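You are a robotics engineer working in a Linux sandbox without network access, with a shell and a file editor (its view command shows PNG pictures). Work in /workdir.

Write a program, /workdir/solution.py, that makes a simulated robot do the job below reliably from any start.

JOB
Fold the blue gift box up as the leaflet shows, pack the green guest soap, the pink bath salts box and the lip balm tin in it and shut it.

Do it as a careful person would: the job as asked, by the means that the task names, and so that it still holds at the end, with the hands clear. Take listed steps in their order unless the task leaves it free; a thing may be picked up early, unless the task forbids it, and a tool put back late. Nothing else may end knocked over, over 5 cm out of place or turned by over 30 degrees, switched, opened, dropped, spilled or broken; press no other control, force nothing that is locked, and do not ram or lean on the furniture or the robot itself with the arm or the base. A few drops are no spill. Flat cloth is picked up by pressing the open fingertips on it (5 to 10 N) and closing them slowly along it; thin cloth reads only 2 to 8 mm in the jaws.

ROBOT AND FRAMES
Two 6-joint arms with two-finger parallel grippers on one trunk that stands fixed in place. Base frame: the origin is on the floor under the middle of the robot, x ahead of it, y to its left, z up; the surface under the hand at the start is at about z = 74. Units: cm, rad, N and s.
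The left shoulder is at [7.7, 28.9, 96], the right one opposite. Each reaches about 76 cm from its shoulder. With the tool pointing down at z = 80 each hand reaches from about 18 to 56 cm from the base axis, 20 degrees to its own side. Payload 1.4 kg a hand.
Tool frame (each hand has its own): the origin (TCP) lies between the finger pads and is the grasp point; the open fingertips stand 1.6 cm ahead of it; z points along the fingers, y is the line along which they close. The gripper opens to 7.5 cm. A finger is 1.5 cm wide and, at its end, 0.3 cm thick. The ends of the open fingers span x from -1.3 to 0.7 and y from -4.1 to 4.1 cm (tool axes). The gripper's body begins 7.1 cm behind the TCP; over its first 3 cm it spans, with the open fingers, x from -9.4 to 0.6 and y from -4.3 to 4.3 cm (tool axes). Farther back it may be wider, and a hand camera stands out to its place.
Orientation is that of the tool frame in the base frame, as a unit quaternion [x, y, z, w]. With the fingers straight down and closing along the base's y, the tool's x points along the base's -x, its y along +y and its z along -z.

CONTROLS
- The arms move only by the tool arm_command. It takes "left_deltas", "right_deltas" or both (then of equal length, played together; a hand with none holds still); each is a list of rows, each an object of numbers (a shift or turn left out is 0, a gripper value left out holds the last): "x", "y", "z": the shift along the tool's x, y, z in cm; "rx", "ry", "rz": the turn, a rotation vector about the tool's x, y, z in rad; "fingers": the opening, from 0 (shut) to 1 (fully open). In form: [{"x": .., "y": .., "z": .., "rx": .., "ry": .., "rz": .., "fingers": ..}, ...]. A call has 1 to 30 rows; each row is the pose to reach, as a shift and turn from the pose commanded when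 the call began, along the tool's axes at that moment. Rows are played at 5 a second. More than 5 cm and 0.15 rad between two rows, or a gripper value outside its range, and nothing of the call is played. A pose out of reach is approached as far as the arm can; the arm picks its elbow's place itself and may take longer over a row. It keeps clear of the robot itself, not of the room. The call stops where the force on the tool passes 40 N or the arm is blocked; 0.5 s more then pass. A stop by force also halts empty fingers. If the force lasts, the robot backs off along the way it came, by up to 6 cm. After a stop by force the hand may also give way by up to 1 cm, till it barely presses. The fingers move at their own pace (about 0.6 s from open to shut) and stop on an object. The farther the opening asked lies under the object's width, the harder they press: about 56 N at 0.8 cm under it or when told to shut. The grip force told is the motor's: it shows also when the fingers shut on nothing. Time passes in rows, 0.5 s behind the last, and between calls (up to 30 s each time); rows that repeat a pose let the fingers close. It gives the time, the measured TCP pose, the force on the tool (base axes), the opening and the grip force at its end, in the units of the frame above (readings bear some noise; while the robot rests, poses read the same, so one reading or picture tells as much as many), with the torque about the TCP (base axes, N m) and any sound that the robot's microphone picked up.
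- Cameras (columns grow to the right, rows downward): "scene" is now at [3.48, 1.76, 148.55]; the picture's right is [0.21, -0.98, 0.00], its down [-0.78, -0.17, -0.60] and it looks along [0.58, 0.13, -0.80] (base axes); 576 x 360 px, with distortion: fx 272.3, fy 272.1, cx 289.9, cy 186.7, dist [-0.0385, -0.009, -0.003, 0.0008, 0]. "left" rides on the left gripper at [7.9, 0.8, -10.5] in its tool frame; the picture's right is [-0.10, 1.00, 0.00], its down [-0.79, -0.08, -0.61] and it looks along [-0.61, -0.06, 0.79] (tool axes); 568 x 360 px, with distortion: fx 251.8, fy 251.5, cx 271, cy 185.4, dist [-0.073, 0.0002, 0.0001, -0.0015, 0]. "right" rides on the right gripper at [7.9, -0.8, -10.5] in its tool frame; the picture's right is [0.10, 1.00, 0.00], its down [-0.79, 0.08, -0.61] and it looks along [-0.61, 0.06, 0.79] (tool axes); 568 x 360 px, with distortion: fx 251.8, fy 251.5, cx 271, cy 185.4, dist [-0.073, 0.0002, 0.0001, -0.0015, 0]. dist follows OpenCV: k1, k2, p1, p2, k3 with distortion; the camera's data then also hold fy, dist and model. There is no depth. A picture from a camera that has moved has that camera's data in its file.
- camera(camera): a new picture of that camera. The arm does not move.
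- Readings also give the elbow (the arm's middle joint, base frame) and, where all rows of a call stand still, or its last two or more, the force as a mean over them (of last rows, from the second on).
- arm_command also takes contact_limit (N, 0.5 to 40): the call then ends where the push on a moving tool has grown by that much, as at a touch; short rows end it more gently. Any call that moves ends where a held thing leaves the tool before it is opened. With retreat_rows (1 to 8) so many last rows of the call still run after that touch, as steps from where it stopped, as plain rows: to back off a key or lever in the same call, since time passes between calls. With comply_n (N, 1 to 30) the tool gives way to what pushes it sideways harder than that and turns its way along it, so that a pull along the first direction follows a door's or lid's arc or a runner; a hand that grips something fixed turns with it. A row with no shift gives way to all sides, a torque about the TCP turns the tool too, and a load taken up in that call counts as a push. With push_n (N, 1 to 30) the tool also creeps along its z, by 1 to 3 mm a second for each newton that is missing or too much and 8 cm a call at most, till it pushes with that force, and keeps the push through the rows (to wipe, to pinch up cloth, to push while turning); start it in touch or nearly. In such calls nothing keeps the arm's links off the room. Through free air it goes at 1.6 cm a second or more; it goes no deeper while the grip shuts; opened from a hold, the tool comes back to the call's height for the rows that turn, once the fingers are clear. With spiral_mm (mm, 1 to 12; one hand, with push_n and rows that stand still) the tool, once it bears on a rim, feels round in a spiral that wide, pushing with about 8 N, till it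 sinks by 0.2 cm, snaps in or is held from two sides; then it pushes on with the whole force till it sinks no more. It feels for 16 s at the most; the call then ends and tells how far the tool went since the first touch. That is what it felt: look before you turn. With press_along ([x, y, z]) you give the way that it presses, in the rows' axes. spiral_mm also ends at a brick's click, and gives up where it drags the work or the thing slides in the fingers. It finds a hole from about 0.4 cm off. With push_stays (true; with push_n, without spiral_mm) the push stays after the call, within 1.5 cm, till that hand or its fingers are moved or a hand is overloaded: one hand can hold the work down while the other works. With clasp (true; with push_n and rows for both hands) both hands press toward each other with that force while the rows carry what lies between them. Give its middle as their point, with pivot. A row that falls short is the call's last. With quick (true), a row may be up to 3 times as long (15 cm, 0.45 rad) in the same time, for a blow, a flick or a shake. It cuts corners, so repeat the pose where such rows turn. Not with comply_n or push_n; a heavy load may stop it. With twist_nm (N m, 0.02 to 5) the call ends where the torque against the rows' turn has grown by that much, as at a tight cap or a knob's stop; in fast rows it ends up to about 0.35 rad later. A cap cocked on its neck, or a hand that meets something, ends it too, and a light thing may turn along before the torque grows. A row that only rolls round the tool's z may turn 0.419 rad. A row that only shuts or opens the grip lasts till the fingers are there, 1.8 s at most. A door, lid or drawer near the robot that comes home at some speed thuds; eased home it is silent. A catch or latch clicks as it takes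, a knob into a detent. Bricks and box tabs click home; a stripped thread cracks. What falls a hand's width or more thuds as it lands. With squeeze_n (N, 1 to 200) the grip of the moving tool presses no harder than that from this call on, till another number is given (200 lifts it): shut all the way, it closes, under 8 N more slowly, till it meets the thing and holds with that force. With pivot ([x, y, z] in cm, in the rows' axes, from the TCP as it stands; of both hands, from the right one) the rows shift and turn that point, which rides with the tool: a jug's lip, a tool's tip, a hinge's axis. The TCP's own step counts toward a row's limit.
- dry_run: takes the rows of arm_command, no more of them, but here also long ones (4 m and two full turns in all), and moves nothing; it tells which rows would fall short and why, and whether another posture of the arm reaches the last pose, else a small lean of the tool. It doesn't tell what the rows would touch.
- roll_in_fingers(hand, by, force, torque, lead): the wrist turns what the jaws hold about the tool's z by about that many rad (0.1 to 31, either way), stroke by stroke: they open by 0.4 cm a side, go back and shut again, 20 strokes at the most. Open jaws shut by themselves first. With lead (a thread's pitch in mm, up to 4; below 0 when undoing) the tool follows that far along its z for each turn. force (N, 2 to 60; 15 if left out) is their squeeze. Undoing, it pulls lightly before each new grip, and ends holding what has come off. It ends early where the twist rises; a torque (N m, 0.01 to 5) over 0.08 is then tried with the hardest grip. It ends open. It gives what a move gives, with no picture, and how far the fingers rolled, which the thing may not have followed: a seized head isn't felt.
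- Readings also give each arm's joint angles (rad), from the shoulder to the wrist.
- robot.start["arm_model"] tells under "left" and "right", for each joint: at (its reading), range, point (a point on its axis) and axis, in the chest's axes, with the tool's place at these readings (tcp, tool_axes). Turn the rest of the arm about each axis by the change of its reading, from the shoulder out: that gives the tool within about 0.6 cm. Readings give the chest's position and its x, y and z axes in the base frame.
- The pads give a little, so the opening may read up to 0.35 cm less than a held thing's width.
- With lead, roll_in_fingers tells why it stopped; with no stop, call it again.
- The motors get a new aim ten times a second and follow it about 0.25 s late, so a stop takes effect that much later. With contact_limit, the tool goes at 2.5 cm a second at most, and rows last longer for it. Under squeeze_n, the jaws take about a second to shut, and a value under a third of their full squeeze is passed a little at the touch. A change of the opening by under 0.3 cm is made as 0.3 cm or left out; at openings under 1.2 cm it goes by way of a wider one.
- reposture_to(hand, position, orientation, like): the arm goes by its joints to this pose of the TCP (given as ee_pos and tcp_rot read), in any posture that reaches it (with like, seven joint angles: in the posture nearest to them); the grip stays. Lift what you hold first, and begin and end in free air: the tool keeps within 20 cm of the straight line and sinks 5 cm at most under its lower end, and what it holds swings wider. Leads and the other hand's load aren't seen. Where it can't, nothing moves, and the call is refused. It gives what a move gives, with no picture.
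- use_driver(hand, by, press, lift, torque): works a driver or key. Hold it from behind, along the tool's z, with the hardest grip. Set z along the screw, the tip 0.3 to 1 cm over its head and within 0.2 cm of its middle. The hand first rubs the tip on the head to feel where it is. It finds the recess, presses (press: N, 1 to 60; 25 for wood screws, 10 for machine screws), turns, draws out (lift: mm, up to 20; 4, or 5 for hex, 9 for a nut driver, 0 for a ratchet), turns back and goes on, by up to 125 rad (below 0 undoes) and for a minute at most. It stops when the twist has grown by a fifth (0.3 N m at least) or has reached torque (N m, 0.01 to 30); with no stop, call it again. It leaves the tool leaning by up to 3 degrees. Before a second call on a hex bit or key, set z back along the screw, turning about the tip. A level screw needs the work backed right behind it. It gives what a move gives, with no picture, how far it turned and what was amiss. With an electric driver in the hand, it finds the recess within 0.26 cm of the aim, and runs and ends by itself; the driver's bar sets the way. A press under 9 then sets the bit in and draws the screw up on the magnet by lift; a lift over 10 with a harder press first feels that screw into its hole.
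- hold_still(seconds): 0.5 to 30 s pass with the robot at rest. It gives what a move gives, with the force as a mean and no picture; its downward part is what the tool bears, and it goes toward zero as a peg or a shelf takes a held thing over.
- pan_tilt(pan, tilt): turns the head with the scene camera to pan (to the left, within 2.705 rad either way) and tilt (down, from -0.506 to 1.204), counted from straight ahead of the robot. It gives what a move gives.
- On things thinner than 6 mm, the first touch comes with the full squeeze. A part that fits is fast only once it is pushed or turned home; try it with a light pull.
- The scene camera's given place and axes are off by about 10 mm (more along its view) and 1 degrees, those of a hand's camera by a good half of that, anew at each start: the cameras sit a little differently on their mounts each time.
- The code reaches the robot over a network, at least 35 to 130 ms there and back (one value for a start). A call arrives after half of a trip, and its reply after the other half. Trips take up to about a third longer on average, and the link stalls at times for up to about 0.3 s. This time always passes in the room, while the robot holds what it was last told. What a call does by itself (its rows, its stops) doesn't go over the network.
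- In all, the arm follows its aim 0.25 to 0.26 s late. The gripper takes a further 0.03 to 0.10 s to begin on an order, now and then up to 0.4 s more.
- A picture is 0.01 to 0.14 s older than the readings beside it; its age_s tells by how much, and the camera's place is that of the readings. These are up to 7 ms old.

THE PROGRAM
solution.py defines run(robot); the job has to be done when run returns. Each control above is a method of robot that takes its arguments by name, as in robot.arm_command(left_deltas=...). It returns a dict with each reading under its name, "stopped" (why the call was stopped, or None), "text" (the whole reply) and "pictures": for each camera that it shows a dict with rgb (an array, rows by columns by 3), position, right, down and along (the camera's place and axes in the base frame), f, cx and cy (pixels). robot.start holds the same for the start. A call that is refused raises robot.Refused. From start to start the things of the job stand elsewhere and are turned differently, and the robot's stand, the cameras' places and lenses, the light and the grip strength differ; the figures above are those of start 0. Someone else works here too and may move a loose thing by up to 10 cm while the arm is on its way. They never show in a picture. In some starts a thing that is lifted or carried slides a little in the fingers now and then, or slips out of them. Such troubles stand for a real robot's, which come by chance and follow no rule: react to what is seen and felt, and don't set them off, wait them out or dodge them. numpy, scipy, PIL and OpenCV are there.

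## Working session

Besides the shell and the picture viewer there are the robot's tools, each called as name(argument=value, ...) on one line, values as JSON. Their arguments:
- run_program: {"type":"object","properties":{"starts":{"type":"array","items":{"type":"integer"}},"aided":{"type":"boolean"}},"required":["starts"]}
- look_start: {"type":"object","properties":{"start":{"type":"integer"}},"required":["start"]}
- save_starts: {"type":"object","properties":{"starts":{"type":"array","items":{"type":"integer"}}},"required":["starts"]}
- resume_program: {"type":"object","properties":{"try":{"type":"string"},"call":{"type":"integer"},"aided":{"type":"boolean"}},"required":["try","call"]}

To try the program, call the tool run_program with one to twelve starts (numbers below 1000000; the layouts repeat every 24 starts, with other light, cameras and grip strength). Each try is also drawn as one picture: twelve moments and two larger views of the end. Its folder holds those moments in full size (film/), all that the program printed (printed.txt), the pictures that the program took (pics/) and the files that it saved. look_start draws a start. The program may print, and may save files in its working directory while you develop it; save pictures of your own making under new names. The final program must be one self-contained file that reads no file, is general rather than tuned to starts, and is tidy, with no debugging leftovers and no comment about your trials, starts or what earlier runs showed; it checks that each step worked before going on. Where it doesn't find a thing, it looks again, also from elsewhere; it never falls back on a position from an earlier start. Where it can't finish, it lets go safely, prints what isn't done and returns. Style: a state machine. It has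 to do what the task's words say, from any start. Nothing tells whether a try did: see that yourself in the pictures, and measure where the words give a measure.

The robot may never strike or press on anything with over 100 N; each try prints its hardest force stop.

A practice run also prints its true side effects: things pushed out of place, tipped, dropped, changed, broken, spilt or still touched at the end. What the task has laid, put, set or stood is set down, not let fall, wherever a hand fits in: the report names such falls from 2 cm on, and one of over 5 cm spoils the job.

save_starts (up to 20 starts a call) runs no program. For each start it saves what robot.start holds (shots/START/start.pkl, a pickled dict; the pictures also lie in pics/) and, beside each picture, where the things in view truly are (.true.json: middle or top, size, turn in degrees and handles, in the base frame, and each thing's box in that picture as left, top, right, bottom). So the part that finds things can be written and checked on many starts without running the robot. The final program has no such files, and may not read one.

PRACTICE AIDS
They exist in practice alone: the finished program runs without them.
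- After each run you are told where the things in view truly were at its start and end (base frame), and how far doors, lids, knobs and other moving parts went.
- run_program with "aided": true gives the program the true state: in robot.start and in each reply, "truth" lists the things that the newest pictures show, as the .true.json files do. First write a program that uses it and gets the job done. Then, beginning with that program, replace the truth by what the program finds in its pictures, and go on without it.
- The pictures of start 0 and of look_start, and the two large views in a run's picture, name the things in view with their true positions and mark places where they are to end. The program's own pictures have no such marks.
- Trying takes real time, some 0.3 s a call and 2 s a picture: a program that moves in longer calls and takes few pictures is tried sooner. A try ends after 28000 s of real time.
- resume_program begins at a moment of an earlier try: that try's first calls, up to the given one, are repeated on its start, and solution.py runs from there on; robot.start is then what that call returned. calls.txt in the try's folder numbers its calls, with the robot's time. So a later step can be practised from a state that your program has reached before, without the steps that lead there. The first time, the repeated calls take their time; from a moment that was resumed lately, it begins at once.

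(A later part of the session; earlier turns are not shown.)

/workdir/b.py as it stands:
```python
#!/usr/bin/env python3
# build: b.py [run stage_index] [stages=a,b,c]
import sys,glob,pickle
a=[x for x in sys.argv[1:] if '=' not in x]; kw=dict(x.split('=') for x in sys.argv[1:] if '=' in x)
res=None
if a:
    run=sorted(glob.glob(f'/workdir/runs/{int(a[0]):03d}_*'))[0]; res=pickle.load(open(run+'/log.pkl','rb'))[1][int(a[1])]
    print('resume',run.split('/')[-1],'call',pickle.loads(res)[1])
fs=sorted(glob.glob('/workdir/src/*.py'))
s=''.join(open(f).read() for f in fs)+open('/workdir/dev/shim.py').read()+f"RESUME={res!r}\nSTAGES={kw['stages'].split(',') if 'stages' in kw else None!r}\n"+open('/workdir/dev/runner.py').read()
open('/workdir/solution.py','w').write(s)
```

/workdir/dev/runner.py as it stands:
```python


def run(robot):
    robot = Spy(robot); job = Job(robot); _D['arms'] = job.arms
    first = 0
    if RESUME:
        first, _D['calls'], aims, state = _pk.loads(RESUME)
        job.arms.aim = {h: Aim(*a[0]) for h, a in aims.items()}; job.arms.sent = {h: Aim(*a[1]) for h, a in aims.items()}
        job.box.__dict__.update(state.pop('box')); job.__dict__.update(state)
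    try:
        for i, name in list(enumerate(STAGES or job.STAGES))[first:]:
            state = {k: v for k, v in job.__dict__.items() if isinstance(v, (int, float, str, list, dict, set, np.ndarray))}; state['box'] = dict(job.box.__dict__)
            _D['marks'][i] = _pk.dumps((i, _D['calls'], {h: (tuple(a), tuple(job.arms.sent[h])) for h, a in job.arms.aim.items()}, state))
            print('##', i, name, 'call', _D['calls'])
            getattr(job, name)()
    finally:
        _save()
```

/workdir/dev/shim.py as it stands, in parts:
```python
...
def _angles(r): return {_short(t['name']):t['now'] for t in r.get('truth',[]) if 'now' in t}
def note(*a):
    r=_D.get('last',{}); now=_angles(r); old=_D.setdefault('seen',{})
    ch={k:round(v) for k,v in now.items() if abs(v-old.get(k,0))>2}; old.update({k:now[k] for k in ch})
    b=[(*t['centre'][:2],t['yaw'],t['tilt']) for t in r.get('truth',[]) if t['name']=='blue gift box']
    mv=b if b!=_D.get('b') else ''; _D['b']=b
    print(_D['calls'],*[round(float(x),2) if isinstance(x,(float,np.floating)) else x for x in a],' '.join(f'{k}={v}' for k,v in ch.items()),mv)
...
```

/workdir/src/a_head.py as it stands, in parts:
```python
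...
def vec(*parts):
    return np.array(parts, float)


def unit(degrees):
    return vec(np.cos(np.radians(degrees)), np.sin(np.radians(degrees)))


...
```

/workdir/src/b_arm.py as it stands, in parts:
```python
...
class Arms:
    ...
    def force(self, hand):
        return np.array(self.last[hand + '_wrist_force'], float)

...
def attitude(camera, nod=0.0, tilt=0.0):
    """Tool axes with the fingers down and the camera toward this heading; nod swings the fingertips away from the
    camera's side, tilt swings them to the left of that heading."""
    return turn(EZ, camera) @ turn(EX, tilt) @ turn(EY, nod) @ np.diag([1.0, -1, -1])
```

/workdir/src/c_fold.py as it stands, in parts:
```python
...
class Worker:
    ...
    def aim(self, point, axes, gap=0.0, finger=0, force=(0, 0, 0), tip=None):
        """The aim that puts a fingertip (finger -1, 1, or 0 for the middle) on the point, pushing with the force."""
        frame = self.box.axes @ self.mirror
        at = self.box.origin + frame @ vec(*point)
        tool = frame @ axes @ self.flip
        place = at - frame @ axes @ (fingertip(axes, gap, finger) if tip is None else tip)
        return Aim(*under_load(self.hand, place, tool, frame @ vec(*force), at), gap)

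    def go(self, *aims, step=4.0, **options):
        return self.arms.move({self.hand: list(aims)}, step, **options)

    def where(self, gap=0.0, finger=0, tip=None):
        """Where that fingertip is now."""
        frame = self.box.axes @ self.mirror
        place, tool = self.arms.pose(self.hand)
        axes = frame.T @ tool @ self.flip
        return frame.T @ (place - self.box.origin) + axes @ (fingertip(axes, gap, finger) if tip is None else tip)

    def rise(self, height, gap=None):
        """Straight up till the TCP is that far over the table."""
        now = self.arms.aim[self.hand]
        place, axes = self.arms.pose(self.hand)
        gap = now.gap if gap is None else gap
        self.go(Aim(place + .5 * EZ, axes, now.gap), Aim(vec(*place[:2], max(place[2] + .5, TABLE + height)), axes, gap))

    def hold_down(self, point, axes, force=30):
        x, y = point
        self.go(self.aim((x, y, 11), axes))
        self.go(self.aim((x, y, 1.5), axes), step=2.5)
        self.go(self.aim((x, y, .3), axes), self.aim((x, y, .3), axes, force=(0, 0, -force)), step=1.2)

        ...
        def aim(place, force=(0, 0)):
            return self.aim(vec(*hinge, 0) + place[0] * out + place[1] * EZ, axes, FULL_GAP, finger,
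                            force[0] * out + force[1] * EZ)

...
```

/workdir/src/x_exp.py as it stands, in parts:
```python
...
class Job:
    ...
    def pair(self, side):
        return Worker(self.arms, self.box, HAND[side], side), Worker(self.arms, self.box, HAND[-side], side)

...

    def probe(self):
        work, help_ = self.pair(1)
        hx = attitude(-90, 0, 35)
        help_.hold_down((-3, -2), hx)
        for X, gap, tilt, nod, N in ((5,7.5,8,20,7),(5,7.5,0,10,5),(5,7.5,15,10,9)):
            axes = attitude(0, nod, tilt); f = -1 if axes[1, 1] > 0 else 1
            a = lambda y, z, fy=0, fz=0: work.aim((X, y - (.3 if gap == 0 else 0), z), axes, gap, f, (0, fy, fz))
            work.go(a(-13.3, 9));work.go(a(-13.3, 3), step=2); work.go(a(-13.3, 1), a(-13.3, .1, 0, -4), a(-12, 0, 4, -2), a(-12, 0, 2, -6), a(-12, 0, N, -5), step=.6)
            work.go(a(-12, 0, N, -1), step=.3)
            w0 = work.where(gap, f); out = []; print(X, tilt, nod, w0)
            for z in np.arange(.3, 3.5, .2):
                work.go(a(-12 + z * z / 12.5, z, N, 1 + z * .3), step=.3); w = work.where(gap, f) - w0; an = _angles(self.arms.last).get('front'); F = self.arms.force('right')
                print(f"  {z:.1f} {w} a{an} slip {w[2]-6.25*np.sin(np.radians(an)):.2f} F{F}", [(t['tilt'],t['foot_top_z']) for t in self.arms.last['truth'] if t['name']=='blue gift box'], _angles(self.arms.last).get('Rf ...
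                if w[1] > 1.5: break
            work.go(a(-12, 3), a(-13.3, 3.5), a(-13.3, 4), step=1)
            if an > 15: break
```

resume_program(try="018_start9", call=5, aided=true)

```text
start 9: the program ran to its end; ended at 71 s after 42 calls; force stops 0; side effects: gift box is still touched; picture: runs/024_start9/film.png
truly, at the start (base frame, cm): blue gift box middle [39.8, 12.2, 74.1], turned -88.0 degrees; green guest soap middle [39.4, -25.8, 75.4], turned 126.0 degrees; blue gift box inside top [40.2, 12.2, 74.3], turned -88.0 degrees; pink bath salts box middle [45.7, -21.2, 75.4], turned 126.0 degrees; lip balm tin middle [51.9, -16.6, 75.3], turned 126.0 degrees; blue gift box front wall middle [30.8, 11.8, 74.1], turned to 0.0 degrees (shut 90.0, open 0.0); blue gift box right inner wall middle [40.6, -7.7, 74.1], turned to 0.0 degrees (shut 90.0, open 0.0); wooden gift tray middle [45.7, -21.2, 74.5], turned 126.0 degrees; blue gift box right front ear middle [31.4, -0.3, 74.1], turned to -0.0 degrees (shut 90.0, open 0.0); blue gift box left front ear middle [30.4, 23.9, 74.1], turned to -0.0 degrees (shut 90.0, open 0.0); blue gift box right wall top middle [40.5, -4.3, 74.1], turned to 0.0 degrees (shut 90.0, open 0.0); blue gift box right outer wall middle [40.3, -0.8, 74.1], turned to -0.0 degrees (shut 90.0, open 0.0); blue gift box left outer wall middle [39.2, 25.2, 74.1], turned to -0.0 degrees (shut 90.0, open 0.0); blue gift box back wall middle [48.8, 12.6, 74.1], turned to -0.0 degrees (shut 90.0, open 0.0); blue gift box left wall top middle [39.1, 28.7, 74.1], turned to 0.0 degrees (shut 90.0, open 0.0); blue gift box right back ear middle [49.2, 0.5, 74.1], turned to 0.0 degrees (shut 90.0, open 0.0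)
truly, at the end (base frame, cm): blue gift box middle [39.9, 12.2, 74.1], turned -87.0 degrees; green guest soap middle [39.4, -25.8, 75.4], turned 126.0 degrees; blue gift box inside top [40.3, 12.2, 74.3], turned -87.0 degrees; pink bath salts box middle [45.7, -21.2, 75.4], turned 126.0 degrees; lip balm tin middle [51.9, -16.6, 75.3], turned 126.0 degrees; blue gift box front wall middle [30.9, 11.8, 74.3], turned to 2.8 degrees (shut 90.0, open 0.0); blue gift box left outer wall middle [39.3, 25.2, 74.2], turned to 0.1 degrees (shut 90.0, open 0.0); blue gift box right front ear middle [31.6, -0.3, 74.3], turned to 0.1 degrees (shut 90.0, open 0.0); blue gift box left front ear middle [30.4, 23.9, 74.3], turned to 0.0 degrees (shut 90.0, open 0.0); blue gift box back wall middle [49.0, 12.7, 74.1], turned to -0.0 degrees (shut 90.0, open 0.0); blue gift box left wall top middle [39.1, 28.7, 74.2], turned to -0.0 degrees (shut 90.0, open 0.0); blue gift box left back ear middle [48.2, 24.8, 74.2], turned to 0.0 degrees (shut 90.0, open 0.0); blue gift box right outer wall middle [40.6, -0.8, 74.2], turned to 0.0 degrees (shut 90.0, open 0.0); blue gift box left inner wall middle [38.9, 32.1, 74.2], turned to -0.0 degrees (shut 90.0, open 0.0); blue gift box right wall top middle [40.7, -4.3, 74.2], turned to -0.0 degrees (shut 90.0, open 0.0); blue gift box right back ear middle [49.4, 0.6, 74.2], turned to -0.0 degrees (shut 90.0, open 0.0)
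truly, parts that move: blue gift box front wall turns from 90 (shut) to 0 (open) degrees: 0 at the start, 0 to 18.8 on the way, 2.8 at the end; blue gift box right inner wall turns from 90 (shut) to 0 (open) degrees: 0 at the start, 0 to 0 on the way, -0 at the end; blue gift box right front ear turns from 90 (shut) to 0 (open) degrees: -0 at the start, -0 to 0.1 on the way, 0.1 at the end; blue gift box left front ear turns from 90 (shut) to 0 (open) degrees: -0 at the start, -0 to -0 on the way, 0 at the end; blue gift box right wall top turns from 90 (shut) to 0 (open) degrees: 0 at the start, 0 to 0 on the way, -0 at the end; blue gift box right outer wall turns from 90 (shut) to 0 (open) degrees: -0 at the start, -0 to -0 on the way, 0 at the end; blue gift box left outer wall turns from 90 (shut) to 0 (open) degrees: -0 at the start, -0 to 0.1 on the way, 0.1 at the end; blue gift box back wall turns from 90 (shut) to 0 (open) degrees: -0 at the start, -0 to -0 on the way, -0 at the end
## 1 probe call 5
5 8 20 [  5.19 -11.44   0.18]
  0.3 [ 0.01 -0.04  0.11] a1.9 slip -0.10 F[-6.6 -2.8 -1.5] [(0, [74.0, 74.3])] 0.0
  0.5 [-0.01  0.03  0.37] a3.8 slip -0.04 F[-5.9 -0.4 -1.6] [(0, [74.0, 74.3])] 0.0
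  0.7 [0.02 0.03 0.48] a5.0 slip -0.07 F[-6.2 -1.2 -0.7] [(0, [74.0, 74.3])] 0.0
  0.9 [0.01 0.06 0.66] a6.6 slip -0.06 F[-5.7 -1.3 -1.7] [(0, [74.0, 74.3])] 0.0
  1.1 [0.01 0.08 0.83] a7.9 slip -0.03 F[-4.9  0.4 -3.5] [(0, [74.0, 74.3])] 0.0
  1.3 [0.   0.09 0.96] a9.4 slip -0.06 F[-5.5 -0.6 -3.1] [(0, [74.0, 74.3])] 0.0
  1.5 [-0.    0.12  1.19] a10.8 slip 0.01 F[-3.7  1.4 -3. ] [(0, [74.0, 74.3])] 0.0
  1.7 [0.03 0.15 1.25] a11.7 slip -0.02 F[-5.  -0.5 -2.7] [(0, [74.0, 74.3])] 0.0
  1.9 [-0.34  1.73  1.66] a0.3 slip 1.62 F[ 0.1  0.  -1.3] [(0, [74.0, 74.3])] 0.1
5 0 10 [  5.05 -11.56   0.21]
  0.3 [-0.27  0.04  0.27] a0.7 slip 0.20 F[-3.   1.  -1.3] [(0, [74.0, 74.3])] 0.1
  0.5 [-0.44  1.18  0.41] a0.7 slip 0.33 F[ 0.1  0.7 -0.5] [(0, [74.0, 74.3])] 0.1
  0.7 [-1.06  2.92  1.27] a0.7 slip 1.19 F[ 0.3  1.5 -0.5] [(0, [74.0, 74.3])] 0.1
5 15 10 [  4.98 -11.29   0.19]
  0.3 [0.   0.03 0.31] a3.0 slip -0.01 F[-7.5 -0.6 -1.2] [(0, [74.0, 74.3])] 0.1
  0.5 [-0.    0.05  0.47] a4.8 slip -0.05 F[-8.5 -0.2 -1.4] [(0, [74.0, 74.3])] 0.1
  0.7 [0.03 0.05 0.65] a6.5 slip -0.05 F[-8.2 -0.1 -1.5] [(0, [74.0, 74.3])] 0.1
  0.9 [0.03 0.11 0.88] a8.4 slip -0.04 F[-8.1 -0.5 -2.8] [(0, [74.0, 74.3])] 0.1
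  1.1 [0.03 0.1  0.98] a9.1 slip -0.01 F[-7.6 -0.8 -1.8] [(0, [74.0, 74.3])] 0.1
  1.3 [-0.    0.15  1.15] a10.5 slip 0.01 F[-6.9  2.9 -3.1] [(0, [74.0, 74.3])] 0.1
  1.5 [0.04 0.18 1.24] a11.7 slip -0.03 F[-6.9 -0.1 -2.8] [(0, [74.0, 74.3])] 0.1
  1.7 [0.05 0.21 1.33] a12.5 slip -0.03 F[-7.5 -0.1 -2.9] [(0, [74.0, 74.3])] 0.1
  1.9 [0.03 0.28 1.57] a14.8 slip -0.03 F[-7.6  0.5 -2.7] [(0, [74.0, 74.3])] 0.1
  2.1 [0.05 0.33 1.72] a16.2 slip -0.02 F[-7.4 -1.4 -2.2] [(0, [74.0, 74.3])] 0.1
  2.3 [0.08 0.42 2.01] a18.8 slip -0.00 F[-7.9 -0.8 -2.4] [(0, [74.0, 74.3])] 0.1
  2.5 [-0.41  4.4   3.98] a2.8 slip 3.67 F[-0.2  0.   0. ] [(0, [74.0, 74.3])] 0.1
```

```bash
cd /workdir; python3 - <<'E'
s=open('src/x_exp.py').read()
i=s.index('    def probe(self):')
s=s[:i]+'''    def probe(self):
        work, help_ = self.pair(1)
        hx = attitude(-90, 0, 35)
        help_.hold_down((-2, -2), hx, 34)
        for X, gap, tilt, nod, N in ((4.5,7.5,12,15,13),):
            axes = attitude(0, nod, tilt); f = -1 if axes[1, 1] > 0 else 1
            a = lambda y, z, fy=0, fz=0: work.aim((X, y - (.3 if gap == 0 else 0), z), axes, gap, f, (0, fy, fz))
            work.go(a(-13.3, 9));work.go(a(-13.3, 3), step=2); work.go(a(-13.3, 1), a(-13.3, .1, 0, -4), a(-12, 0, 4, -2), a(-12, 0, 2, -6), a(-12, 0, 8, -5), step=.6)
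            work.go(a(-12, 0, 8, -1), step=.3)
            w0 = work.where(gap, f); out = []; print(X, tilt, nod, w0)
            for th in np.arange(3, 45, 3):
                c, s = unit(th); n = min(N, 7 + th * .5); t = min(4.5, th * .3)
                work.go(a(-12 + 6.25 * (1 - c), 6.25 * s, n * c + t * s, -n * s + t * c), step=.5); w = work.where(gap, f) - w0; an = _angles(self.arms.last).get('front'); F = self.arms.force('right')
                print(f"  {th:.1f} {w} a{an} slip {w[2]-6.25*np.sin(np.radians(an)):.2f} F{F}", [(t['centre'],t['yaw']) for t in self.arms.last['truth'] if t['name']=='blue gift box'], _angles(self.arms.last).get('Rfe'))
                if w[1] > 2.5: break
            work.go(a(-11, 4), a(-13.3, 4.5), a(-13.3, 5), step=1)
            note('end')
'''
open('src/x_exp.py','w').write(s)
E
./b.py 18 1 stages=look,probe
```

```text
resume 018_start9 call 5
```

resume_program(try="018_start9", call=5, aided=true)

```text
start 9: the program ran to its end; ended at 37 s after 13 calls; force stops 1, the hardest at 40 N; side effects: gift box is still touched; picture: runs/025_start9/film.png
truly, at the start (base frame, cm): blue gift box middle [39.8, 12.2, 74.1], turned -88.0 degrees; green guest soap middle [39.4, -25.8, 75.4], turned 126.0 degrees; blue gift box inside top [40.2, 12.2, 74.3], turned -88.0 degrees; pink bath salts box middle [45.7, -21.2, 75.4], turned 126.0 degrees; lip balm tin middle [51.9, -16.6, 75.3], turned 126.0 degrees; blue gift box front wall middle [30.8, 11.8, 74.1], turned to 0.0 degrees (shut 90.0, open 0.0); blue gift box right inner wall middle [40.6, -7.7, 74.1], turned to 0.0 degrees (shut 90.0, open 0.0); wooden gift tray middle [45.7, -21.2, 74.5], turned 126.0 degrees; blue gift box right front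 ear middle [31.4, -0.3, 74.1], turned to -0.0 degrees (shut 90.0, open 0.0); blue gift box left front ear middle [30.4, 23.9, 74.1], turned to -0.0 degrees (shut 90.0, open 0.0); blue gift box right wall top middle [40.5, -4.3, 74.1], turned to 0.0 degrees (shut 90.0, open 0.0); blue gift box right outer wall middle [40.3, -0.8, 74.1], turned to -0.0 degrees (shut 90.0, open 0.0); blue gift box left outer wall middle [39.2, 25.2, 74.1], turned to -0.0 degrees (shut 90.0, open 0.0); blue gift box back wall middle [48.8, 12.6, 74.1], turned to -0.0 degrees (shut 90.0, open 0.0); blue gift box left wall top middle [39.1, 28.7, 74.1], turned to 0.0 degrees (shut 90.0, open 0.0); blue gift box right back ear middle [49.2, 0.5, 74.1], turned to 0.0 degrees (shut 90.0, open 0.0)
truly, at the end (base frame, cm): blue gift box middle [40.1, 12.3, 74.1], turned -86.0 degrees; green guest soap middle [39.4, -25.8, 75.4], turned 126.0 degrees; blue gift box inside top [40.5, 12.4, 74.3], turned -86.0 degrees; pink bath salts box middle [45.7, -21.2, 75.4], turned 126.0 degrees; lip balm tin middle [51.9, -16.6, 75.3], turned 126.0 degrees; blue gift box front wall middle [31.1, 11.8, 74.2], turned to 0.0 degrees (shut 90.0, open 0.0); blue gift box left outer wall middle [39.3, 25.3, 74.2], turned to 0.5 degrees (shut 90.0, open 0.0); blue gift box left front ear middle [30.4, 23.9, 74.2], turned to 0.0 degrees (shut 90.0, open 0.0); blue gift box right front ear middle [32.0, -0.3, 74.2], turned to 0.0 degrees (shut 90.0, open 0.0); blue gift box back wall middle [49.2, 12.9, 74.1], turned to -0.0 degrees (shut 90.0, open 0.0); blue gift box left wall top middle [39.0, 28.8, 74.2], turned to -0.1 degrees (shut 90.0, open 0.0); blue gift box left back ear middle [48.2, 25.0, 74.2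], turned to 0.0 degrees (shut 90.0, open 0.0); blue gift box right outer wall middle [40.9, -0.6, 74.2], turned to 0.3 degrees (shut 90.0, open 0.0); blue gift box left inner wall middle [38.8, 32.2, 74.2], turned to -0.1 degrees (shut 90.0, open 0.0); blue gift box right wall top middle [41.2, -4.1, 74.2], turned to -0.1 degrees (shut 90.0, open 0.0); blue gift box right back ear middle [49.8, 0.8, 74.2], turned to 0.2 degrees (shut 90.0, open 0.0)
truly, parts that move: blue gift box front wall turns from 90 (shut) to 0 (open) degrees: 0 at the start, 0 to 9.2 on the way, 0 at the end; blue gift box right inner wall turns from 90 (shut) to 0 (open) degrees: 0 at the start, -0.1 to 0 on the way, -0.1 at the end; blue gift box right front ear turns from 90 (shut) to 0 (open) degrees: -0 at the start, -0 to -0 on the way, 0 at the end; blue gift box left front ear turns from 90 (shut) to 0 (open) degrees: -0 at the start, -0 to -0 on the way, 0 at the end; blue gift box right wall top turns from 90 (shut) to 0 (open) degrees: 0 at the start, -0.1 to 0 on the way, -0.1 at the end; blue gift box right outer wall turns from 90 (shut) to 0 (open) degrees: -0 at the start, -0 to 0.3 on the way, 0.3 at the end; blue gift box left outer wall turns from 90 (shut) to 0 (open) degrees: -0 at the start, -0 to 0.6 on the way, 0.5 at the end; blue gift box back wall turns from 90 (shut) to 0 (open) degrees: -0 at the start, -0 to -0 on the way, -0 at the end
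## 1 probe call 5
4.5 12 15 [  4.55 -11.41   0.17]
  3.0 [-0.02  0.07  0.15] a1.4 slip -0.00 F[-7.1 -0.5 -2.1] [([39.8, 12.2, 74.1], -88.0)] 0.0
  6.0 [-0.03  0.13  0.4 ] a3.9 slip -0.02 F[-9.3 -0.5 -0.6] [([39.8, 12.2, 74.1], -88.0)] 0.0
  9.0 [0.03 0.29 0.93] a9.2 slip -0.07 F[-11.2  -1.4  -1.7] [([39.8, 12.2, 74.1], -87.0)] 0.0
16   STOP stopped in row 3 (left hand): the force on the tool passed its limit at 40 N (the readings are from after the stop); the commanded pose is now the measured one
  12.0 [0.39 0.46 1.01] a0.0 slip 1.01 F[-0.1  0.4  0.8] [([40.1, 12.3, 74.1], -86.0)] 0.0
  15.0 [-1.86  9.41  5.5 ] a0.0 slip 5.50 F[0.  0.3 0.2] [([40.1, 12.3, 74.1], -86.0)] 0.0
18 end  [(40.1, 12.3, -86.0, 0)]
```

```bash
cd /workdir; python3 - <<'E'
s=open('src/x_exp.py').read()
i=s.index('    def probe(self):')
s=s[:i]+'''    def probe(self):
        work, help_ = self.pair(1)
        help_.hold_down((-6, -1), attitude(-90, 0, 35), 25)
        axes = attitude(-90, 15, -10)
        a = lambda x, y, z, f=(0, 0, 0), gap=0: work.aim((x, y, z), axes, gap, 0, f)
        work.go(a(3, -14, 9))
        for X in (3, 1, .5, 0, -.5):
            work.go(a(X, -14, 3), step=2); work.go(a(X, -14, 1), a(X, -14, .1, (0, 0, -3)), a(X, -12, 0, (0, 4, -2)), a(X, -11.5, 0, (0, 5, -2)), step=.6)
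            print(X, work.where(), self.arms.force('right'))
            if X == 0: self.robot.camera(camera='right')
            work.go(a(X, -13, 0), a(X, -14, 1), step=1)
'''
open('src/x_exp.py','w').write(s)
E
./b.py 18 1 stages=look,probe
```

```text
resume 018_start9 call 5
```

resume_program(try="018_start9", call=5, aided=true)

```text
start 9: the program ran to its end; ended at 26 s after 20 calls; force stops 0; side effects: gift box is still touched; picture: runs/026_start9/film.png
truly, at the start (base frame, cm): blue gift box middle [39.8, 12.2, 74.1], turned -88.0 degrees; green guest soap middle [39.4, -25.8, 75.4], turned 126.0 degrees; blue gift box inside top [40.2, 12.2, 74.3], turned -88.0 degrees; pink bath salts box middle [45.7, -21.2, 75.4], turned 126.0 degrees; lip balm tin middle [51.9, -16.6, 75.3], turned 126.0 degrees; blue gift box front wall middle [30.8, 11.8, 74.1], turned to 0.0 degrees (shut 90.0, open 0.0); blue gift box right inner wall middle [40.6, -7.7, 74.1], turned to 0.0 degrees (shut 90.0, open 0.0); wooden gift tray middle [45.7, -21.2, 74.5], turned 126.0 degrees; blue gift box right front ear middle [31.4, -0.3, 74.1], turned to -0.0 degrees (shut 90.0, open 0.0); blue gift box left front ear middle [30.4, 23.9, 74.1], turned to -0.0 degrees (shut 90.0, open 0.0); blue gift box right wall top middle [40.5, -4.3, 74.1], turned to 0.0 degrees (shut 90.0, open 0.0); blue gift box right outer wall middle [40.3, -0.8, 74.1], turned to -0.0 degrees (shut 90.0, open 0.0); blue gift box left outer wall middle [39.2, 25.2, 74.1], turned to -0.0 degrees (shut 90.0, open 0.0); blue gift box back wall middle [48.8, 12.6, 74.1], turned to -0.0 degrees (shut 90.0, open 0.0); blue gift box left wall top middle [39.1, 28.7, 74.1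], turned to 0.0 degrees (shut 90.0, open 0.0); blue gift box right back ear middle [49.2, 0.5, 74.1], turned to 0.0 degrees (shut 90.0, open 0.0)
truly, at the end (base frame, cm): blue gift box middle [39.8, 12.2, 74.1], turned -88.0 degrees; green guest soap middle [39.4, -25.8, 75.4], turned 126.0 degrees; blue gift box inside top [40.2, 12.2, 74.3], turned -88.0 degrees; pink bath salts box middle [45.7, -21.2, 75.4], turned 126.0 degrees; lip balm tin middle [51.9, -16.6, 75.3], turned 126.0 degrees; blue gift box left outer wall middle [39.2, 25.2, 74.1], turned to 0.0 degrees (shut 90.0, open 0.0); blue gift box front wall middle [30.8, 11.8, 74.2], turned to 0.0 degrees (shut 90.0, open 0.0); blue gift box left front ear middle [30.4, 23.9, 74.2], turned to 0.0 degrees (shut 90.0, open 0.0); blue gift box left wall top middle [39.1, 28.7, 74.2], turned to -0.0 degrees (shut 90.0, open 0.0); blue gift box left back ear middle [48.2, 24.7, 74.1], turned to 0.0 degrees (shut 90.0, open 0.0); blue gift box right front ear middle [31.4, -0.3, 74.2], turned to 0.0 degrees (shut 90.0, open 0.0); blue gift box back wall middle [48.8, 12.6, 74.1], turned to 0.0 degrees (shut 90.0, open 0.0); blue gift box left inner wall middle [38.9, 32.1, 74.2], turned to -0.0 degrees (shut 90.0, open 0.0); blue gift box right outer wall middle [40.3, -0.8, 74.2], turned to 0.0 degrees (shut 90.0, open 0.0); blue gift box left lid wing middle [57.3, 24.0, 74.1], turned to 0.0 degrees (shut 90.0, open 0.0); blue gift box lid middle [57.7, 13.0, 74.2], turned to -0.0 degrees (shut 90.0, open 0.0)
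truly, parts that move: blue gift box front wall turns from 90 (shut) to 0 (open) degrees: 0 at the start, 0 to 0 on the way, 0 at the end; blue gift box right inner wall turns from 90 (shut) to 0 (open) degrees: 0 at the start, 0 to 0 on the way, 0 at the end; blue gift box right front ear turns from 90 (shut) to 0 (open) degrees: -0 at the start, -0 to -0 on the way, 0 at the end; blue gift box left front ear turns from 90 (shut) to 0 (open) degrees: -0 at the start, -0 to -0 on the way, 0 at the end; blue gift box right wall top turns from 90 (shut) to 0 (open) degrees: 0 at the start, 0 to 0 on the way, 0 at the end; blue gift box right outer wall turns from 90 (shut) to 0 (open) degrees: -0 at the start, -0 to -0 on the way, 0 at the end; blue gift box left outer wall turns from 90 (shut) to 0 (open) degrees: -0 at the start, -0 to -0 on the way, 0 at the end; blue gift box back wall turns from 90 (shut) to 0 (open) degrees: -0 at the start, -0 to -0 on the way, 0 at the end
## 1 probe call 5
11   !! right hand out of reach, approached as f row 1 (row 1: the arm would meet the robot's body; short by 0.5 cm and 0.0 rad)
3 [  3.1  -14.19   2.91] [-0.3  0.4  0.8]
12   !! right hand out of reach, approached as f row 1 (row 1: the arm would meet the robot's body; short by 0.9 cm and 0.0 rad)
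13   !! right hand out of reach, approached as f row 1 (row 1: the arm would meet the robot's body; short by 1.2 cm and 0.0 rad)
14   !! right hand out of reach, approached as f row 1 (row 1: the arm would meet the robot's body; short by 0.7 cm and 0.0 rad)
1 [  3.1  -14.19   2.9 ] [ 0.3 -0.9  0.3]
15   !! right hand out of reach, approached as f row 1 (row 1: the arm would meet the robot's body; short by 1.1 cm and 0.0 rad)
16   !! right hand out of reach, approached as f row 1 (row 1: the arm would meet the robot's body; short by 1.0 cm and 0.0 rad)
17   !! right hand out of reach, approached as f row 1 (row 1: the arm would meet the robot's body; short by 0.7 cm and 0.0 rad)
0.5 [  3.04 -14.2    2.74] [-1.1 -1.3  0.1]
18   !! right hand out of reach, approached as f row 1 (row 1: the arm would meet the robot's body; short by 1.2 cm and 0.0 rad)
19   !! right hand out of reach, approached as f row 1 (row 1: the arm would meet the robot's body; short by 1.4 cm and 0.0 rad)
20   !! right hand out of reach, approached as f row 1 (row 1: the arm would meet the robot's body; short by 0.7 cm and 0.0 rad)
0 [  2.91 -14.17   2.76] [-0.4 -0.3  0.3]
22   !! right hand out of reach, approached as f row 1 (row 1: the arm would meet the robot's body; short by 1.1 cm and 0.0 rad)
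23   !! right hand out of reach, approached as f row 1 (row 1: the arm would meet the robot's body; short by 2.0 cm and 0.0 rad)
24   !! right hand out of reach, approached as f row 1 (row 1: the arm would meet the robot's body; short by 0.6 cm and 0.0 rad)
-0.5 [  2.9  -14.17   2.77] [-0.4 -0.8  0.2]
25   !! right hand out of reach, approached as f row 1 (row 1: the arm would meet the robot's body; short by 1.1 cm and 0.0 rad)
```

```bash
cd /workdir; sed -i 's/axes = attitude(-90, 15, -10)/axes = attitude(0, 10, 5)/' src/x_exp.py; ./b.py 18 1 stages=look,probe
```

```text
resume 018_start9 call 5
```

resume_program(try="018_start9", call=5, aided=true)

```text
start 9: the program ran to its end; ended at 50 s after 20 calls; force stops 0; side effects: gift box is still touched; picture: runs/027_start9/film.png
truly, at the start (base frame, cm): blue gift box middle [39.8, 12.2, 74.1], turned -88.0 degrees; green guest soap middle [39.4, -25.8, 75.4], turned 126.0 degrees; blue gift box inside top [40.2, 12.2, 74.3], turned -88.0 degrees; pink bath salts box middle [45.7, -21.2, 75.4], turned 126.0 degrees; lip balm tin middle [51.9, -16.6, 75.3], turned 126.0 degrees; blue gift box front wall middle [30.8, 11.8, 74.1], turned to 0.0 degrees (shut 90.0, open 0.0); blue gift box right inner wall middle [40.6, -7.7, 74.1], turned to 0.0 degrees (shut 90.0, open 0.0); wooden gift tray middle [45.7, -21.2, 74.5], turned 126.0 degrees; blue gift box right front ear middle [31.4, -0.3, 74.1], turned to -0.0 degrees (shut 90.0, open 0.0); blue gift box left front ear middle [30.4, 23.9, 74.1], turned to -0.0 degrees (shut 90.0, open 0.0); blue gift box right wall top middle [40.5, -4.3, 74.1], turned to 0.0 degrees (shut 90.0, open 0.0); blue gift box right outer wall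 middle [40.3, -0.8, 74.1], turned to -0.0 degrees (shut 90.0, open 0.0); blue gift box left outer wall middle [39.2, 25.2, 74.1], turned to -0.0 degrees (shut 90.0, open 0.0); blue gift box back wall middle [48.8, 12.6, 74.1], turned to -0.0 degrees (shut 90.0, open 0.0); blue gift box left wall top middle [39.1, 28.7, 74.1], turned to 0.0 degrees (shut 90.0, open 0.0); blue gift box right back ear middle [49.2, 0.5, 74.1], turned to 0.0 degrees (shut 90.0, open 0.0)
truly, at the end (base frame, cm): blue gift box middle [39.8, 12.2, 74.1], turned -88.0 degrees; green guest soap middle [39.4, -25.8, 75.4], turned 126.0 degrees; blue gift box inside top [40.2, 12.2, 74.3], turned -88.0 degrees; pink bath salts box middle [45.7, -21.2, 75.4], turned 126.0 degrees; lip balm tin middle [51.9, -16.6, 75.3], turned 126.0 degrees; blue gift box front wall middle [30.8, 11.8, 74.1], turned to 0.0 degrees (shut 90.0, open 0.0); blue gift box left outer wall middle [39.2, 25.2, 74.2], turned to 0.0 degrees (shut 90.0, open 0.0); blue gift box left front ear middle [30.4, 23.9, 74.2], turned to 0.0 degrees (shut 90.0, open 0.0); blue gift box left wall top middle [39.1, 28.7, 74.2], turned to -0.0 degrees (shut 90.0, open 0.0); blue gift box left back ear middle [48.2, 24.7, 74.2], turned to 0.0 degrees (shut 90.0, open 0.0); blue gift box back wall middle [48.9, 12.6, 74.1], turned to 0.0 degrees (shut 90.0, open 0.0); blue gift box left inner wall middle [38.9, 32.1, 74.2], turned to -0.0 degrees (shut 90.0, open 0.0); blue gift box right front ear middle [31.4, -0.3, 74.2], turned to 0.0 degrees (shut 90.0, open 0.0); blue gift box left lid wing middle [57.3, 24.0, 74.1], turned to 0.0 degrees (shut 90.0, open 0.0); blue gift box right outer wall middle [40.4, -0.8, 74.2], turned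 to 0.0 degrees (shut 90.0, open 0.0); blue gift box lid middle [57.7, 13.0, 74.2], turned to -0.0 degrees (shut 90.0, open 0.0)
truly, parts that move: blue gift box front wall turns from 90 (shut) to 0 (open) degrees: 0 at the start, 0 to 0 on the way, 0 at the end; blue gift box right inner wall turns from 90 (shut) to 0 (open) degrees: 0 at the start, 0 to 0 on the way, 0 at the end; blue gift box right front ear turns from 90 (shut) to 0 (open) degrees: -0 at the start, -0 to -0 on the way, 0 at the end; blue gift box left front ear turns from 90 (shut) to 0 (open) degrees: -0 at the start, -0 to -0 on the way, 0 at the end; blue gift box right wall top turns from 90 (shut) to 0 (open) degrees: 0 at the start, 0 to 0 on the way, -0 at the end; blue gift box right outer wall turns from 90 (shut) to 0 (open) degrees: -0 at the start, -0 to -0 on the way, 0 at the end; blue gift box left outer wall turns from 90 (shut) to 0 (open) degrees: -0 at the start, -0 to -0 on the way, 0 at the end; blue gift box back wall turns from 90 (shut) to 0 (open) degrees: -0 at the start, -0 to -0 on the way, 0 at the end
## 1 probe call 5
3 [  3.01 -11.66   0.04] [-8.  -2.3  3.3]
1 [  1.1  -10.8    0.09] [-6.2 -2.2  3.1]
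0.5 [  0.55 -10.72   0.19] [-4.6 -1.2  2.2]
0 [  0.1  -11.62   0.07] [-7.1 -3.5  2.3]
-0.5 [ -0.4  -11.63   0.11] [-7.1 -1.4  2.7]
```

```bash
cd /workdir; python3 - <<'E'
s=open('src/x_exp.py').read()
i=s.index('    def probe(self):')
s=s[:i]+'''    def probe(self):
        work, help_ = self.pair(1)
        help_.hold_down((-6, 2.5), attitude(-90, 0, 35), 28)
        axes = attitude(-90, 0, -8)
        tip = vec(0, 0, 1.6)
        a = lambda x, y, z, f=(0, 0, 0), gap=0: work.aim((x, y, z), axes, gap, 0, f, tip)
        work.go(a(3, -14.3, 9))
        work.go(a(3, -14.3, 3), step=2); work.go(a(3, -14.3, 1), a(3, -14.3, .1, (0, 0, -2)), a(3, -12.3, 0, (0, 3, -2)), step=.6)
        print(work.where(tip=tip), self.arms.force('right'))
        work.go(a(-2, -12.3, 0, (0, 3, -1)), step=.4)
        w = work.where(tip=tip); print(w, self.arms.force('right'))
        x, y = w[0] + .7, w[1]
        work.go(a(x, y, 0, (0, 1, -3)), a(x, y, 0, (0, 1, -3), 2.3), step=.6)
        w = work.where(tip=tip); print(w, self.arms.force('right'), self.arms.gap('right'), self.arms.last['right_gripper_force'])
        self.robot.camera(camera='right')
        L = 5.7; piv = w + vec(0, L, 0)
        for th in np.arange(10, 170, 10):
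            c, s = unit(th); t = min(5, th * .3)
            work.go(a(*(piv + L * vec(0, -c, s)), t * vec(0, s, c), 2.3), step=.5); w = work.where(tip=tip) - piv; an = _angles(self.arms.last).get('front'); F = self.box.axes.T @ self.arms.force('right')
            print(f"  {th:.1f} {w} r{np.hypot(w[1], w[2]):.2f} a{an} F{F} g{self.arms.gap('right')}", [(t['centre'],t['yaw']) for t in self.arms.last['truth'] if t['name']=='blue gift box'], _angles(self.arms.last).get('Rfe'))
            if self.arms.gap('right') > 2.1: break
        self.robot.camera(camera='scene')
        work.rise(10, 0)
        note('end')
'''
open('src/x_exp.py','w').write(s)
E
./b.py 18 1 stages=look,probe
```

```text
resume 018_start9 call 5
```

resume_program(try="018_start9", call=5, aided=true)

```text
start 9: the program ran to its end; ended at 29 s after 12 calls; force stops 0; side effects: gift box is still touched; picture: runs/028_start9/film.png
truly, at the start (base frame, cm): blue gift box middle [39.8, 12.2, 74.1], turned -88.0 degrees; green guest soap middle [39.4, -25.8, 75.4], turned 126.0 degrees; blue gift box inside top [40.2, 12.2, 74.3], turned -88.0 degrees; pink bath salts box middle [45.7, -21.2, 75.4], turned 126.0 degrees; lip balm tin middle [51.9, -16.6, 75.3], turned 126.0 degrees; blue gift box front wall middle [30.8, 11.8, 74.1], turned to 0.0 degrees (shut 90.0, open 0.0); blue gift box right inner wall middle [40.6, -7.7, 74.1], turned to 0.0 degrees (shut 90.0, open 0.0); wooden gift tray middle [45.7, -21.2, 74.5], turned 126.0 degrees; blue gift box right front ear middle [31.4, -0.3, 74.1], turned to -0.0 degrees (shut 90.0, open 0.0); blue gift box left front ear middle [30.4, 23.9, 74.1], turned to -0.0 degrees (shut 90.0, open 0.0); blue gift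 box right wall top middle [40.5, -4.3, 74.1], turned to 0.0 degrees (shut 90.0, open 0.0); blue gift box right outer wall middle [40.3, -0.8, 74.1], turned to -0.0 degrees (shut 90.0, open 0.0); blue gift box left outer wall middle [39.2, 25.2, 74.1], turned to -0.0 degrees (shut 90.0, open 0.0); blue gift box back wall middle [48.8, 12.6, 74.1], turned to -0.0 degrees (shut 90.0, open 0.0); blue gift box left wall top middle [39.1, 28.7, 74.1], turned to 0.0 degrees (shut 90.0, open 0.0); blue gift box right back ear middle [49.2, 0.5, 74.1], turned to 0.0 degrees (shut 90.0, open 0.0)
truly, at the end (base frame, cm): blue gift box middle [39.8, 12.2, 74.1], turned -88.0 degrees; green guest soap middle [39.4, -25.8, 75.4], turned 126.0 degrees; blue gift box inside top [40.2, 12.2, 74.3], turned -88.0 degrees; pink bath salts box middle [45.7, -21.2, 75.4], turned 126.0 degrees; lip balm tin middle [51.9, -16.6, 75.3], turned 126.0 degrees; blue gift box left outer wall middle [39.2, 25.2, 74.1], turned to 0.0 degrees (shut 90.0, open 0.0); blue gift box left back ear middle [48.2, 24.7, 74.2], turned to 0.0 degrees (shut 90.0, open 0.0); blue gift box back wall middle [48.8, 12.6, 74.1], turned to 0.0 degrees (shut 90.0, open 0.0); blue gift box left wall top middle [39.1, 28.7, 74.2], turned to -0.0 degrees (shut 90.0, open 0.0); blue gift box front wall middle [30.8, 11.8, 74.2], turned to 0.3 degrees (shut 90.0, open 0.0); blue gift box left front ear middle [30.4, 23.9, 74.2], turned to 0.0 degrees (shut 90.0, open 0.0); blue gift box left inner wall middle [38.9, 32.1, 74.2], turned to -0.0 degrees (shut 90.0, open 0.0); blue gift box right front ear middle [31.4, -0.3, 74.2], turned to -0.0 degrees (shut 90.0, open 0.0); blue gift box left lid wing middle [57.3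, 24.0, 74.2], turned to 0.0 degrees (shut 90.0, open 0.0); blue gift box lid middle [57.7, 13.0, 74.2], turned to -0.0 degrees (shut 90.0, open 0.0); blue gift box right outer wall middle [40.3, -0.8, 74.2], turned to 0.0 degrees (shut 90.0, open 0.0)
truly, parts that move: blue gift box front wall turns from 90 (shut) to 0 (open) degrees: 0 at the start, 0 to 0.3 on the way, 0.3 at the end; blue gift box right inner wall turns from 90 (shut) to 0 (open) degrees: 0 at the start, 0 to 0 on the way, 0 at the end; blue gift box right front ear turns from 90 (shut) to 0 (open) degrees: -0 at the start, -0 to -0 on the way, -0 at the end; blue gift box left front ear turns from 90 (shut) to 0 (open) degrees: -0 at the start, -0 to -0 on the way, 0 at the end; blue gift box right wall top turns from 90 (shut) to 0 (open) degrees: 0 at the start, 0 to 0 on the way, 0 at the end; blue gift box right outer wall turns from 90 (shut) to 0 (open) degrees: -0 at the start, -0 to 0.1 on the way, 0 at the end; blue gift box left outer wall turns from 90 (shut) to 0 (open) degrees: -0 at the start, -0 to -0 on the way, 0 at the end; blue gift box back wall turns from 90 (shut) to 0 (open) degrees: -0 at the start, -0 to -0 on the way, 0 at the end
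## 1 probe call 5
[  3.37 -12.55   0.17] [-7.1 -2.1  2.1]
[  2.82 -12.95   0.32] [-1.9 -6.   7.7]
[  2.52 -12.61   0.36] [-0.6  1.2  2.3] 2.3 0.0
  10.0 [-0.96 -5.2   2.01] r5.57 a0.3 F[ 1.05 -1.54  0.9 ] g2.3 [([39.8, 12.2, 74.1], -88.0)] -0.0
17 end  [(39.8, 12.2, -88.0, 0)]
```

```bash
cd /workdir; python3 - <<'E'
s=open('src/x_exp.py').read()
i=s.index('        work.go(a(3, -14.3, 9))'); j=s.index("        w = work.where(tip=tip); print(w, self.arms.force('right'), self.arms.gap")
s=s[:i]+'''        work.go(a(.7, -13.5, 9))
        work.go(a(.7, -13.5, 3), step=2); work.go(a(.7, -13.5, 1), a(.7, -13.5, .4), step=.5)
        self.robot.camera(camera='right'); print(work.where(tip=tip))
        work.go(a(.7, -12, .1, (0, 1, -1)), a(.7, -11.6, .1, (0, 2, -2)), step=.4)
        w = work.where(tip=tip); print(w, self.arms.force('right'))
        x, y = w[:2]
        work.go(a(x, y, 0, (0, 1, -3)), a(x, y, 0, (0, 1, -3), 2.3), step=.6)
'''+s[j:]
open('src/x_exp.py','w').write(s)
E
./b.py 18 1 stages=look,probe
```

```text
resume 018_start9 call 5
```

resume_program(try="018_start9", call=5, aided=true)

```text
start 9: the program ran to its end; ended at 25 s after 13 calls; force stops 0; side effects: gift box is still touched; picture: runs/029_start9/film.png
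truly, at the start (base frame, cm): blue gift box middle [39.8, 12.2, 74.1], turned -88.0 degrees; green guest soap middle [39.4, -25.8, 75.4], turned 126.0 degrees; blue gift box inside top [40.2, 12.2, 74.3], turned -88.0 degrees; pink bath salts box middle [45.7, -21.2, 75.4], turned 126.0 degrees; lip balm tin middle [51.9, -16.6, 75.3], turned 126.0 degrees; blue gift box front wall middle [30.8, 11.8, 74.1], turned to 0.0 degrees (shut 90.0, open 0.0); blue gift box right inner wall middle [40.6, -7.7, 74.1], turned to 0.0 degrees (shut 90.0, open 0.0); wooden gift tray middle [45.7, -21.2, 74.5], turned 126.0 degrees; blue gift box right front ear middle [31.4, -0.3, 74.1], turned to -0.0 degrees (shut 90.0, open 0.0); blue gift box left front ear middle [30.4, 23.9, 74.1], turned to -0.0 degrees (shut 90.0, open 0.0); blue gift box right wall top middle [40.5, -4.3, 74.1], turned to 0.0 degrees (shut 90.0, open 0.0); blue gift box right outer wall middle [40.3, -0.8, 74.1], turned to -0.0 degrees (shut 90.0, open 0.0); blue gift box left outer wall middle [39.2, 25.2, 74.1], turned to -0.0 degrees (shut 90.0, open 0.0); blue gift box back wall middle [48.8, 12.6, 74.1], turned to -0.0 degrees (shut 90.0, open 0.0); blue gift box left wall top middle [39.1, 28.7, 74.1], turned to 0.0 degrees (shut 90.0, open 0.0); blue gift box right back ear middle [49.2, 0.5, 74.1], turned to 0.0 degrees (shut 90.0, open 0.0)
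truly, at the end (base frame, cm): blue gift box middle [39.8, 12.3, 74.1], turned -88.0 degrees; green guest soap middle [39.4, -25.8, 75.4], turned 126.0 degrees; blue gift box inside top [40.2, 12.3, 74.3], turned -88.0 degrees; pink bath salts box middle [45.7, -21.2, 75.4], turned 126.0 degrees; lip balm tin middle [51.9, -16.6, 75.3], turned 126.0 degrees; blue gift box left outer wall middle [39.3, 25.2, 74.2], turned to 0.4 degrees (shut 90.0, open 0.0); blue gift box left back ear middle [48.2, 24.7, 74.2], turned to 0.1 degrees (shut 90.0, open 0.0); blue gift box back wall middle [48.8, 12.6, 74.2], turned to 0.1 degrees (shut 90.0, open 0.0); blue gift box front wall middle [30.7, 11.9, 74.2], turned to 1.3 degrees (shut 90.0, open 0.0); blue gift box left wall top middle [39.2, 28.7, 74.2], turned to 0.0 degrees (shut 90.0, open 0.0); blue gift box left front ear middle [30.4, 24.1, 74.2], turned to 0.1 degrees (shut 90.0, open 0.0); blue gift box left inner wall middle [39.1, 32.2, 74.2], turned to -0.0 degrees (shut 90.0, open 0.0); blue gift box left lid wing middle [57.4, 23.9, 74.2], turned to 0.0 degrees (shut 90.0, open 0.0); blue gift box right front ear middle [31.3, -0.2, 74.2], turned to 0.1 degrees (shut 90.0, open 0.0); blue gift box lid middle [57.7, 12.9, 74.2], turned to -0.1 degrees (shut 90.0, open 0.0); blue gift box right outer wall middle [40.2, -0.7, 74.2], turned to 0.2 degrees (shut 90.0, open 0.0)
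truly, parts that move: blue gift box front wall turns from 90 (shut) to 0 (open) degrees: 0 at the start, 0 to 1.3 on the way, 1.3 at the end; blue gift box right inner wall turns from 90 (shut) to 0 (open) degrees: 0 at the start, 0 to 0 on the way, 0 at the end; blue gift box right front ear turns from 90 (shut) to 0 (open) degrees: -0 at the start, -0 to 0.1 on the way, 0.1 at the end; blue gift box left front ear turns from 90 (shut) to 0 (open) degrees: -0 at the start, -0 to 0.1 on the way, 0.1 at the end; blue gift box right wall top turns from 90 (shut) to 0 (open) degrees: 0 at the start, 0 to 0 on the way, 0 at the end; blue gift box right outer wall turns from 90 (shut) to 0 (open) degrees: -0 at the start, -0 to 0.2 on the way, 0.2 at the end; blue gift box left outer wall turns from 90 (shut) to 0 (open) degrees: -0 at the start, -0 to 0.4 on the way, 0.4 at the end; blue gift box back wall turns from 90 (shut) to 0 (open) degrees: -0 at the start, -0 to 0.1 on the way, 0.1 at the end
## 1 probe call 5
[  0.6  -13.73   0.37]
[  0.81 -12.18   0.22] [-1.6  0.2  3. ]
[ -0.12 -12.11   0.41] [-0.4  2.1  2.8] 2.3 0.0
  10.0 [-1.02 -5.06  2.19] r5.51 a1.3 F[-1.58  0.66 -1.  ] g2.3 [([39.8, 12.3, 74.1], -88.0)] 0.1
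18 end  [(39.8, 12.3, -88.0, 0)]
```

```bash
cd /workdir; ./m.py 29 2 1.2 right
```

```text
2 (1382, 432)
```

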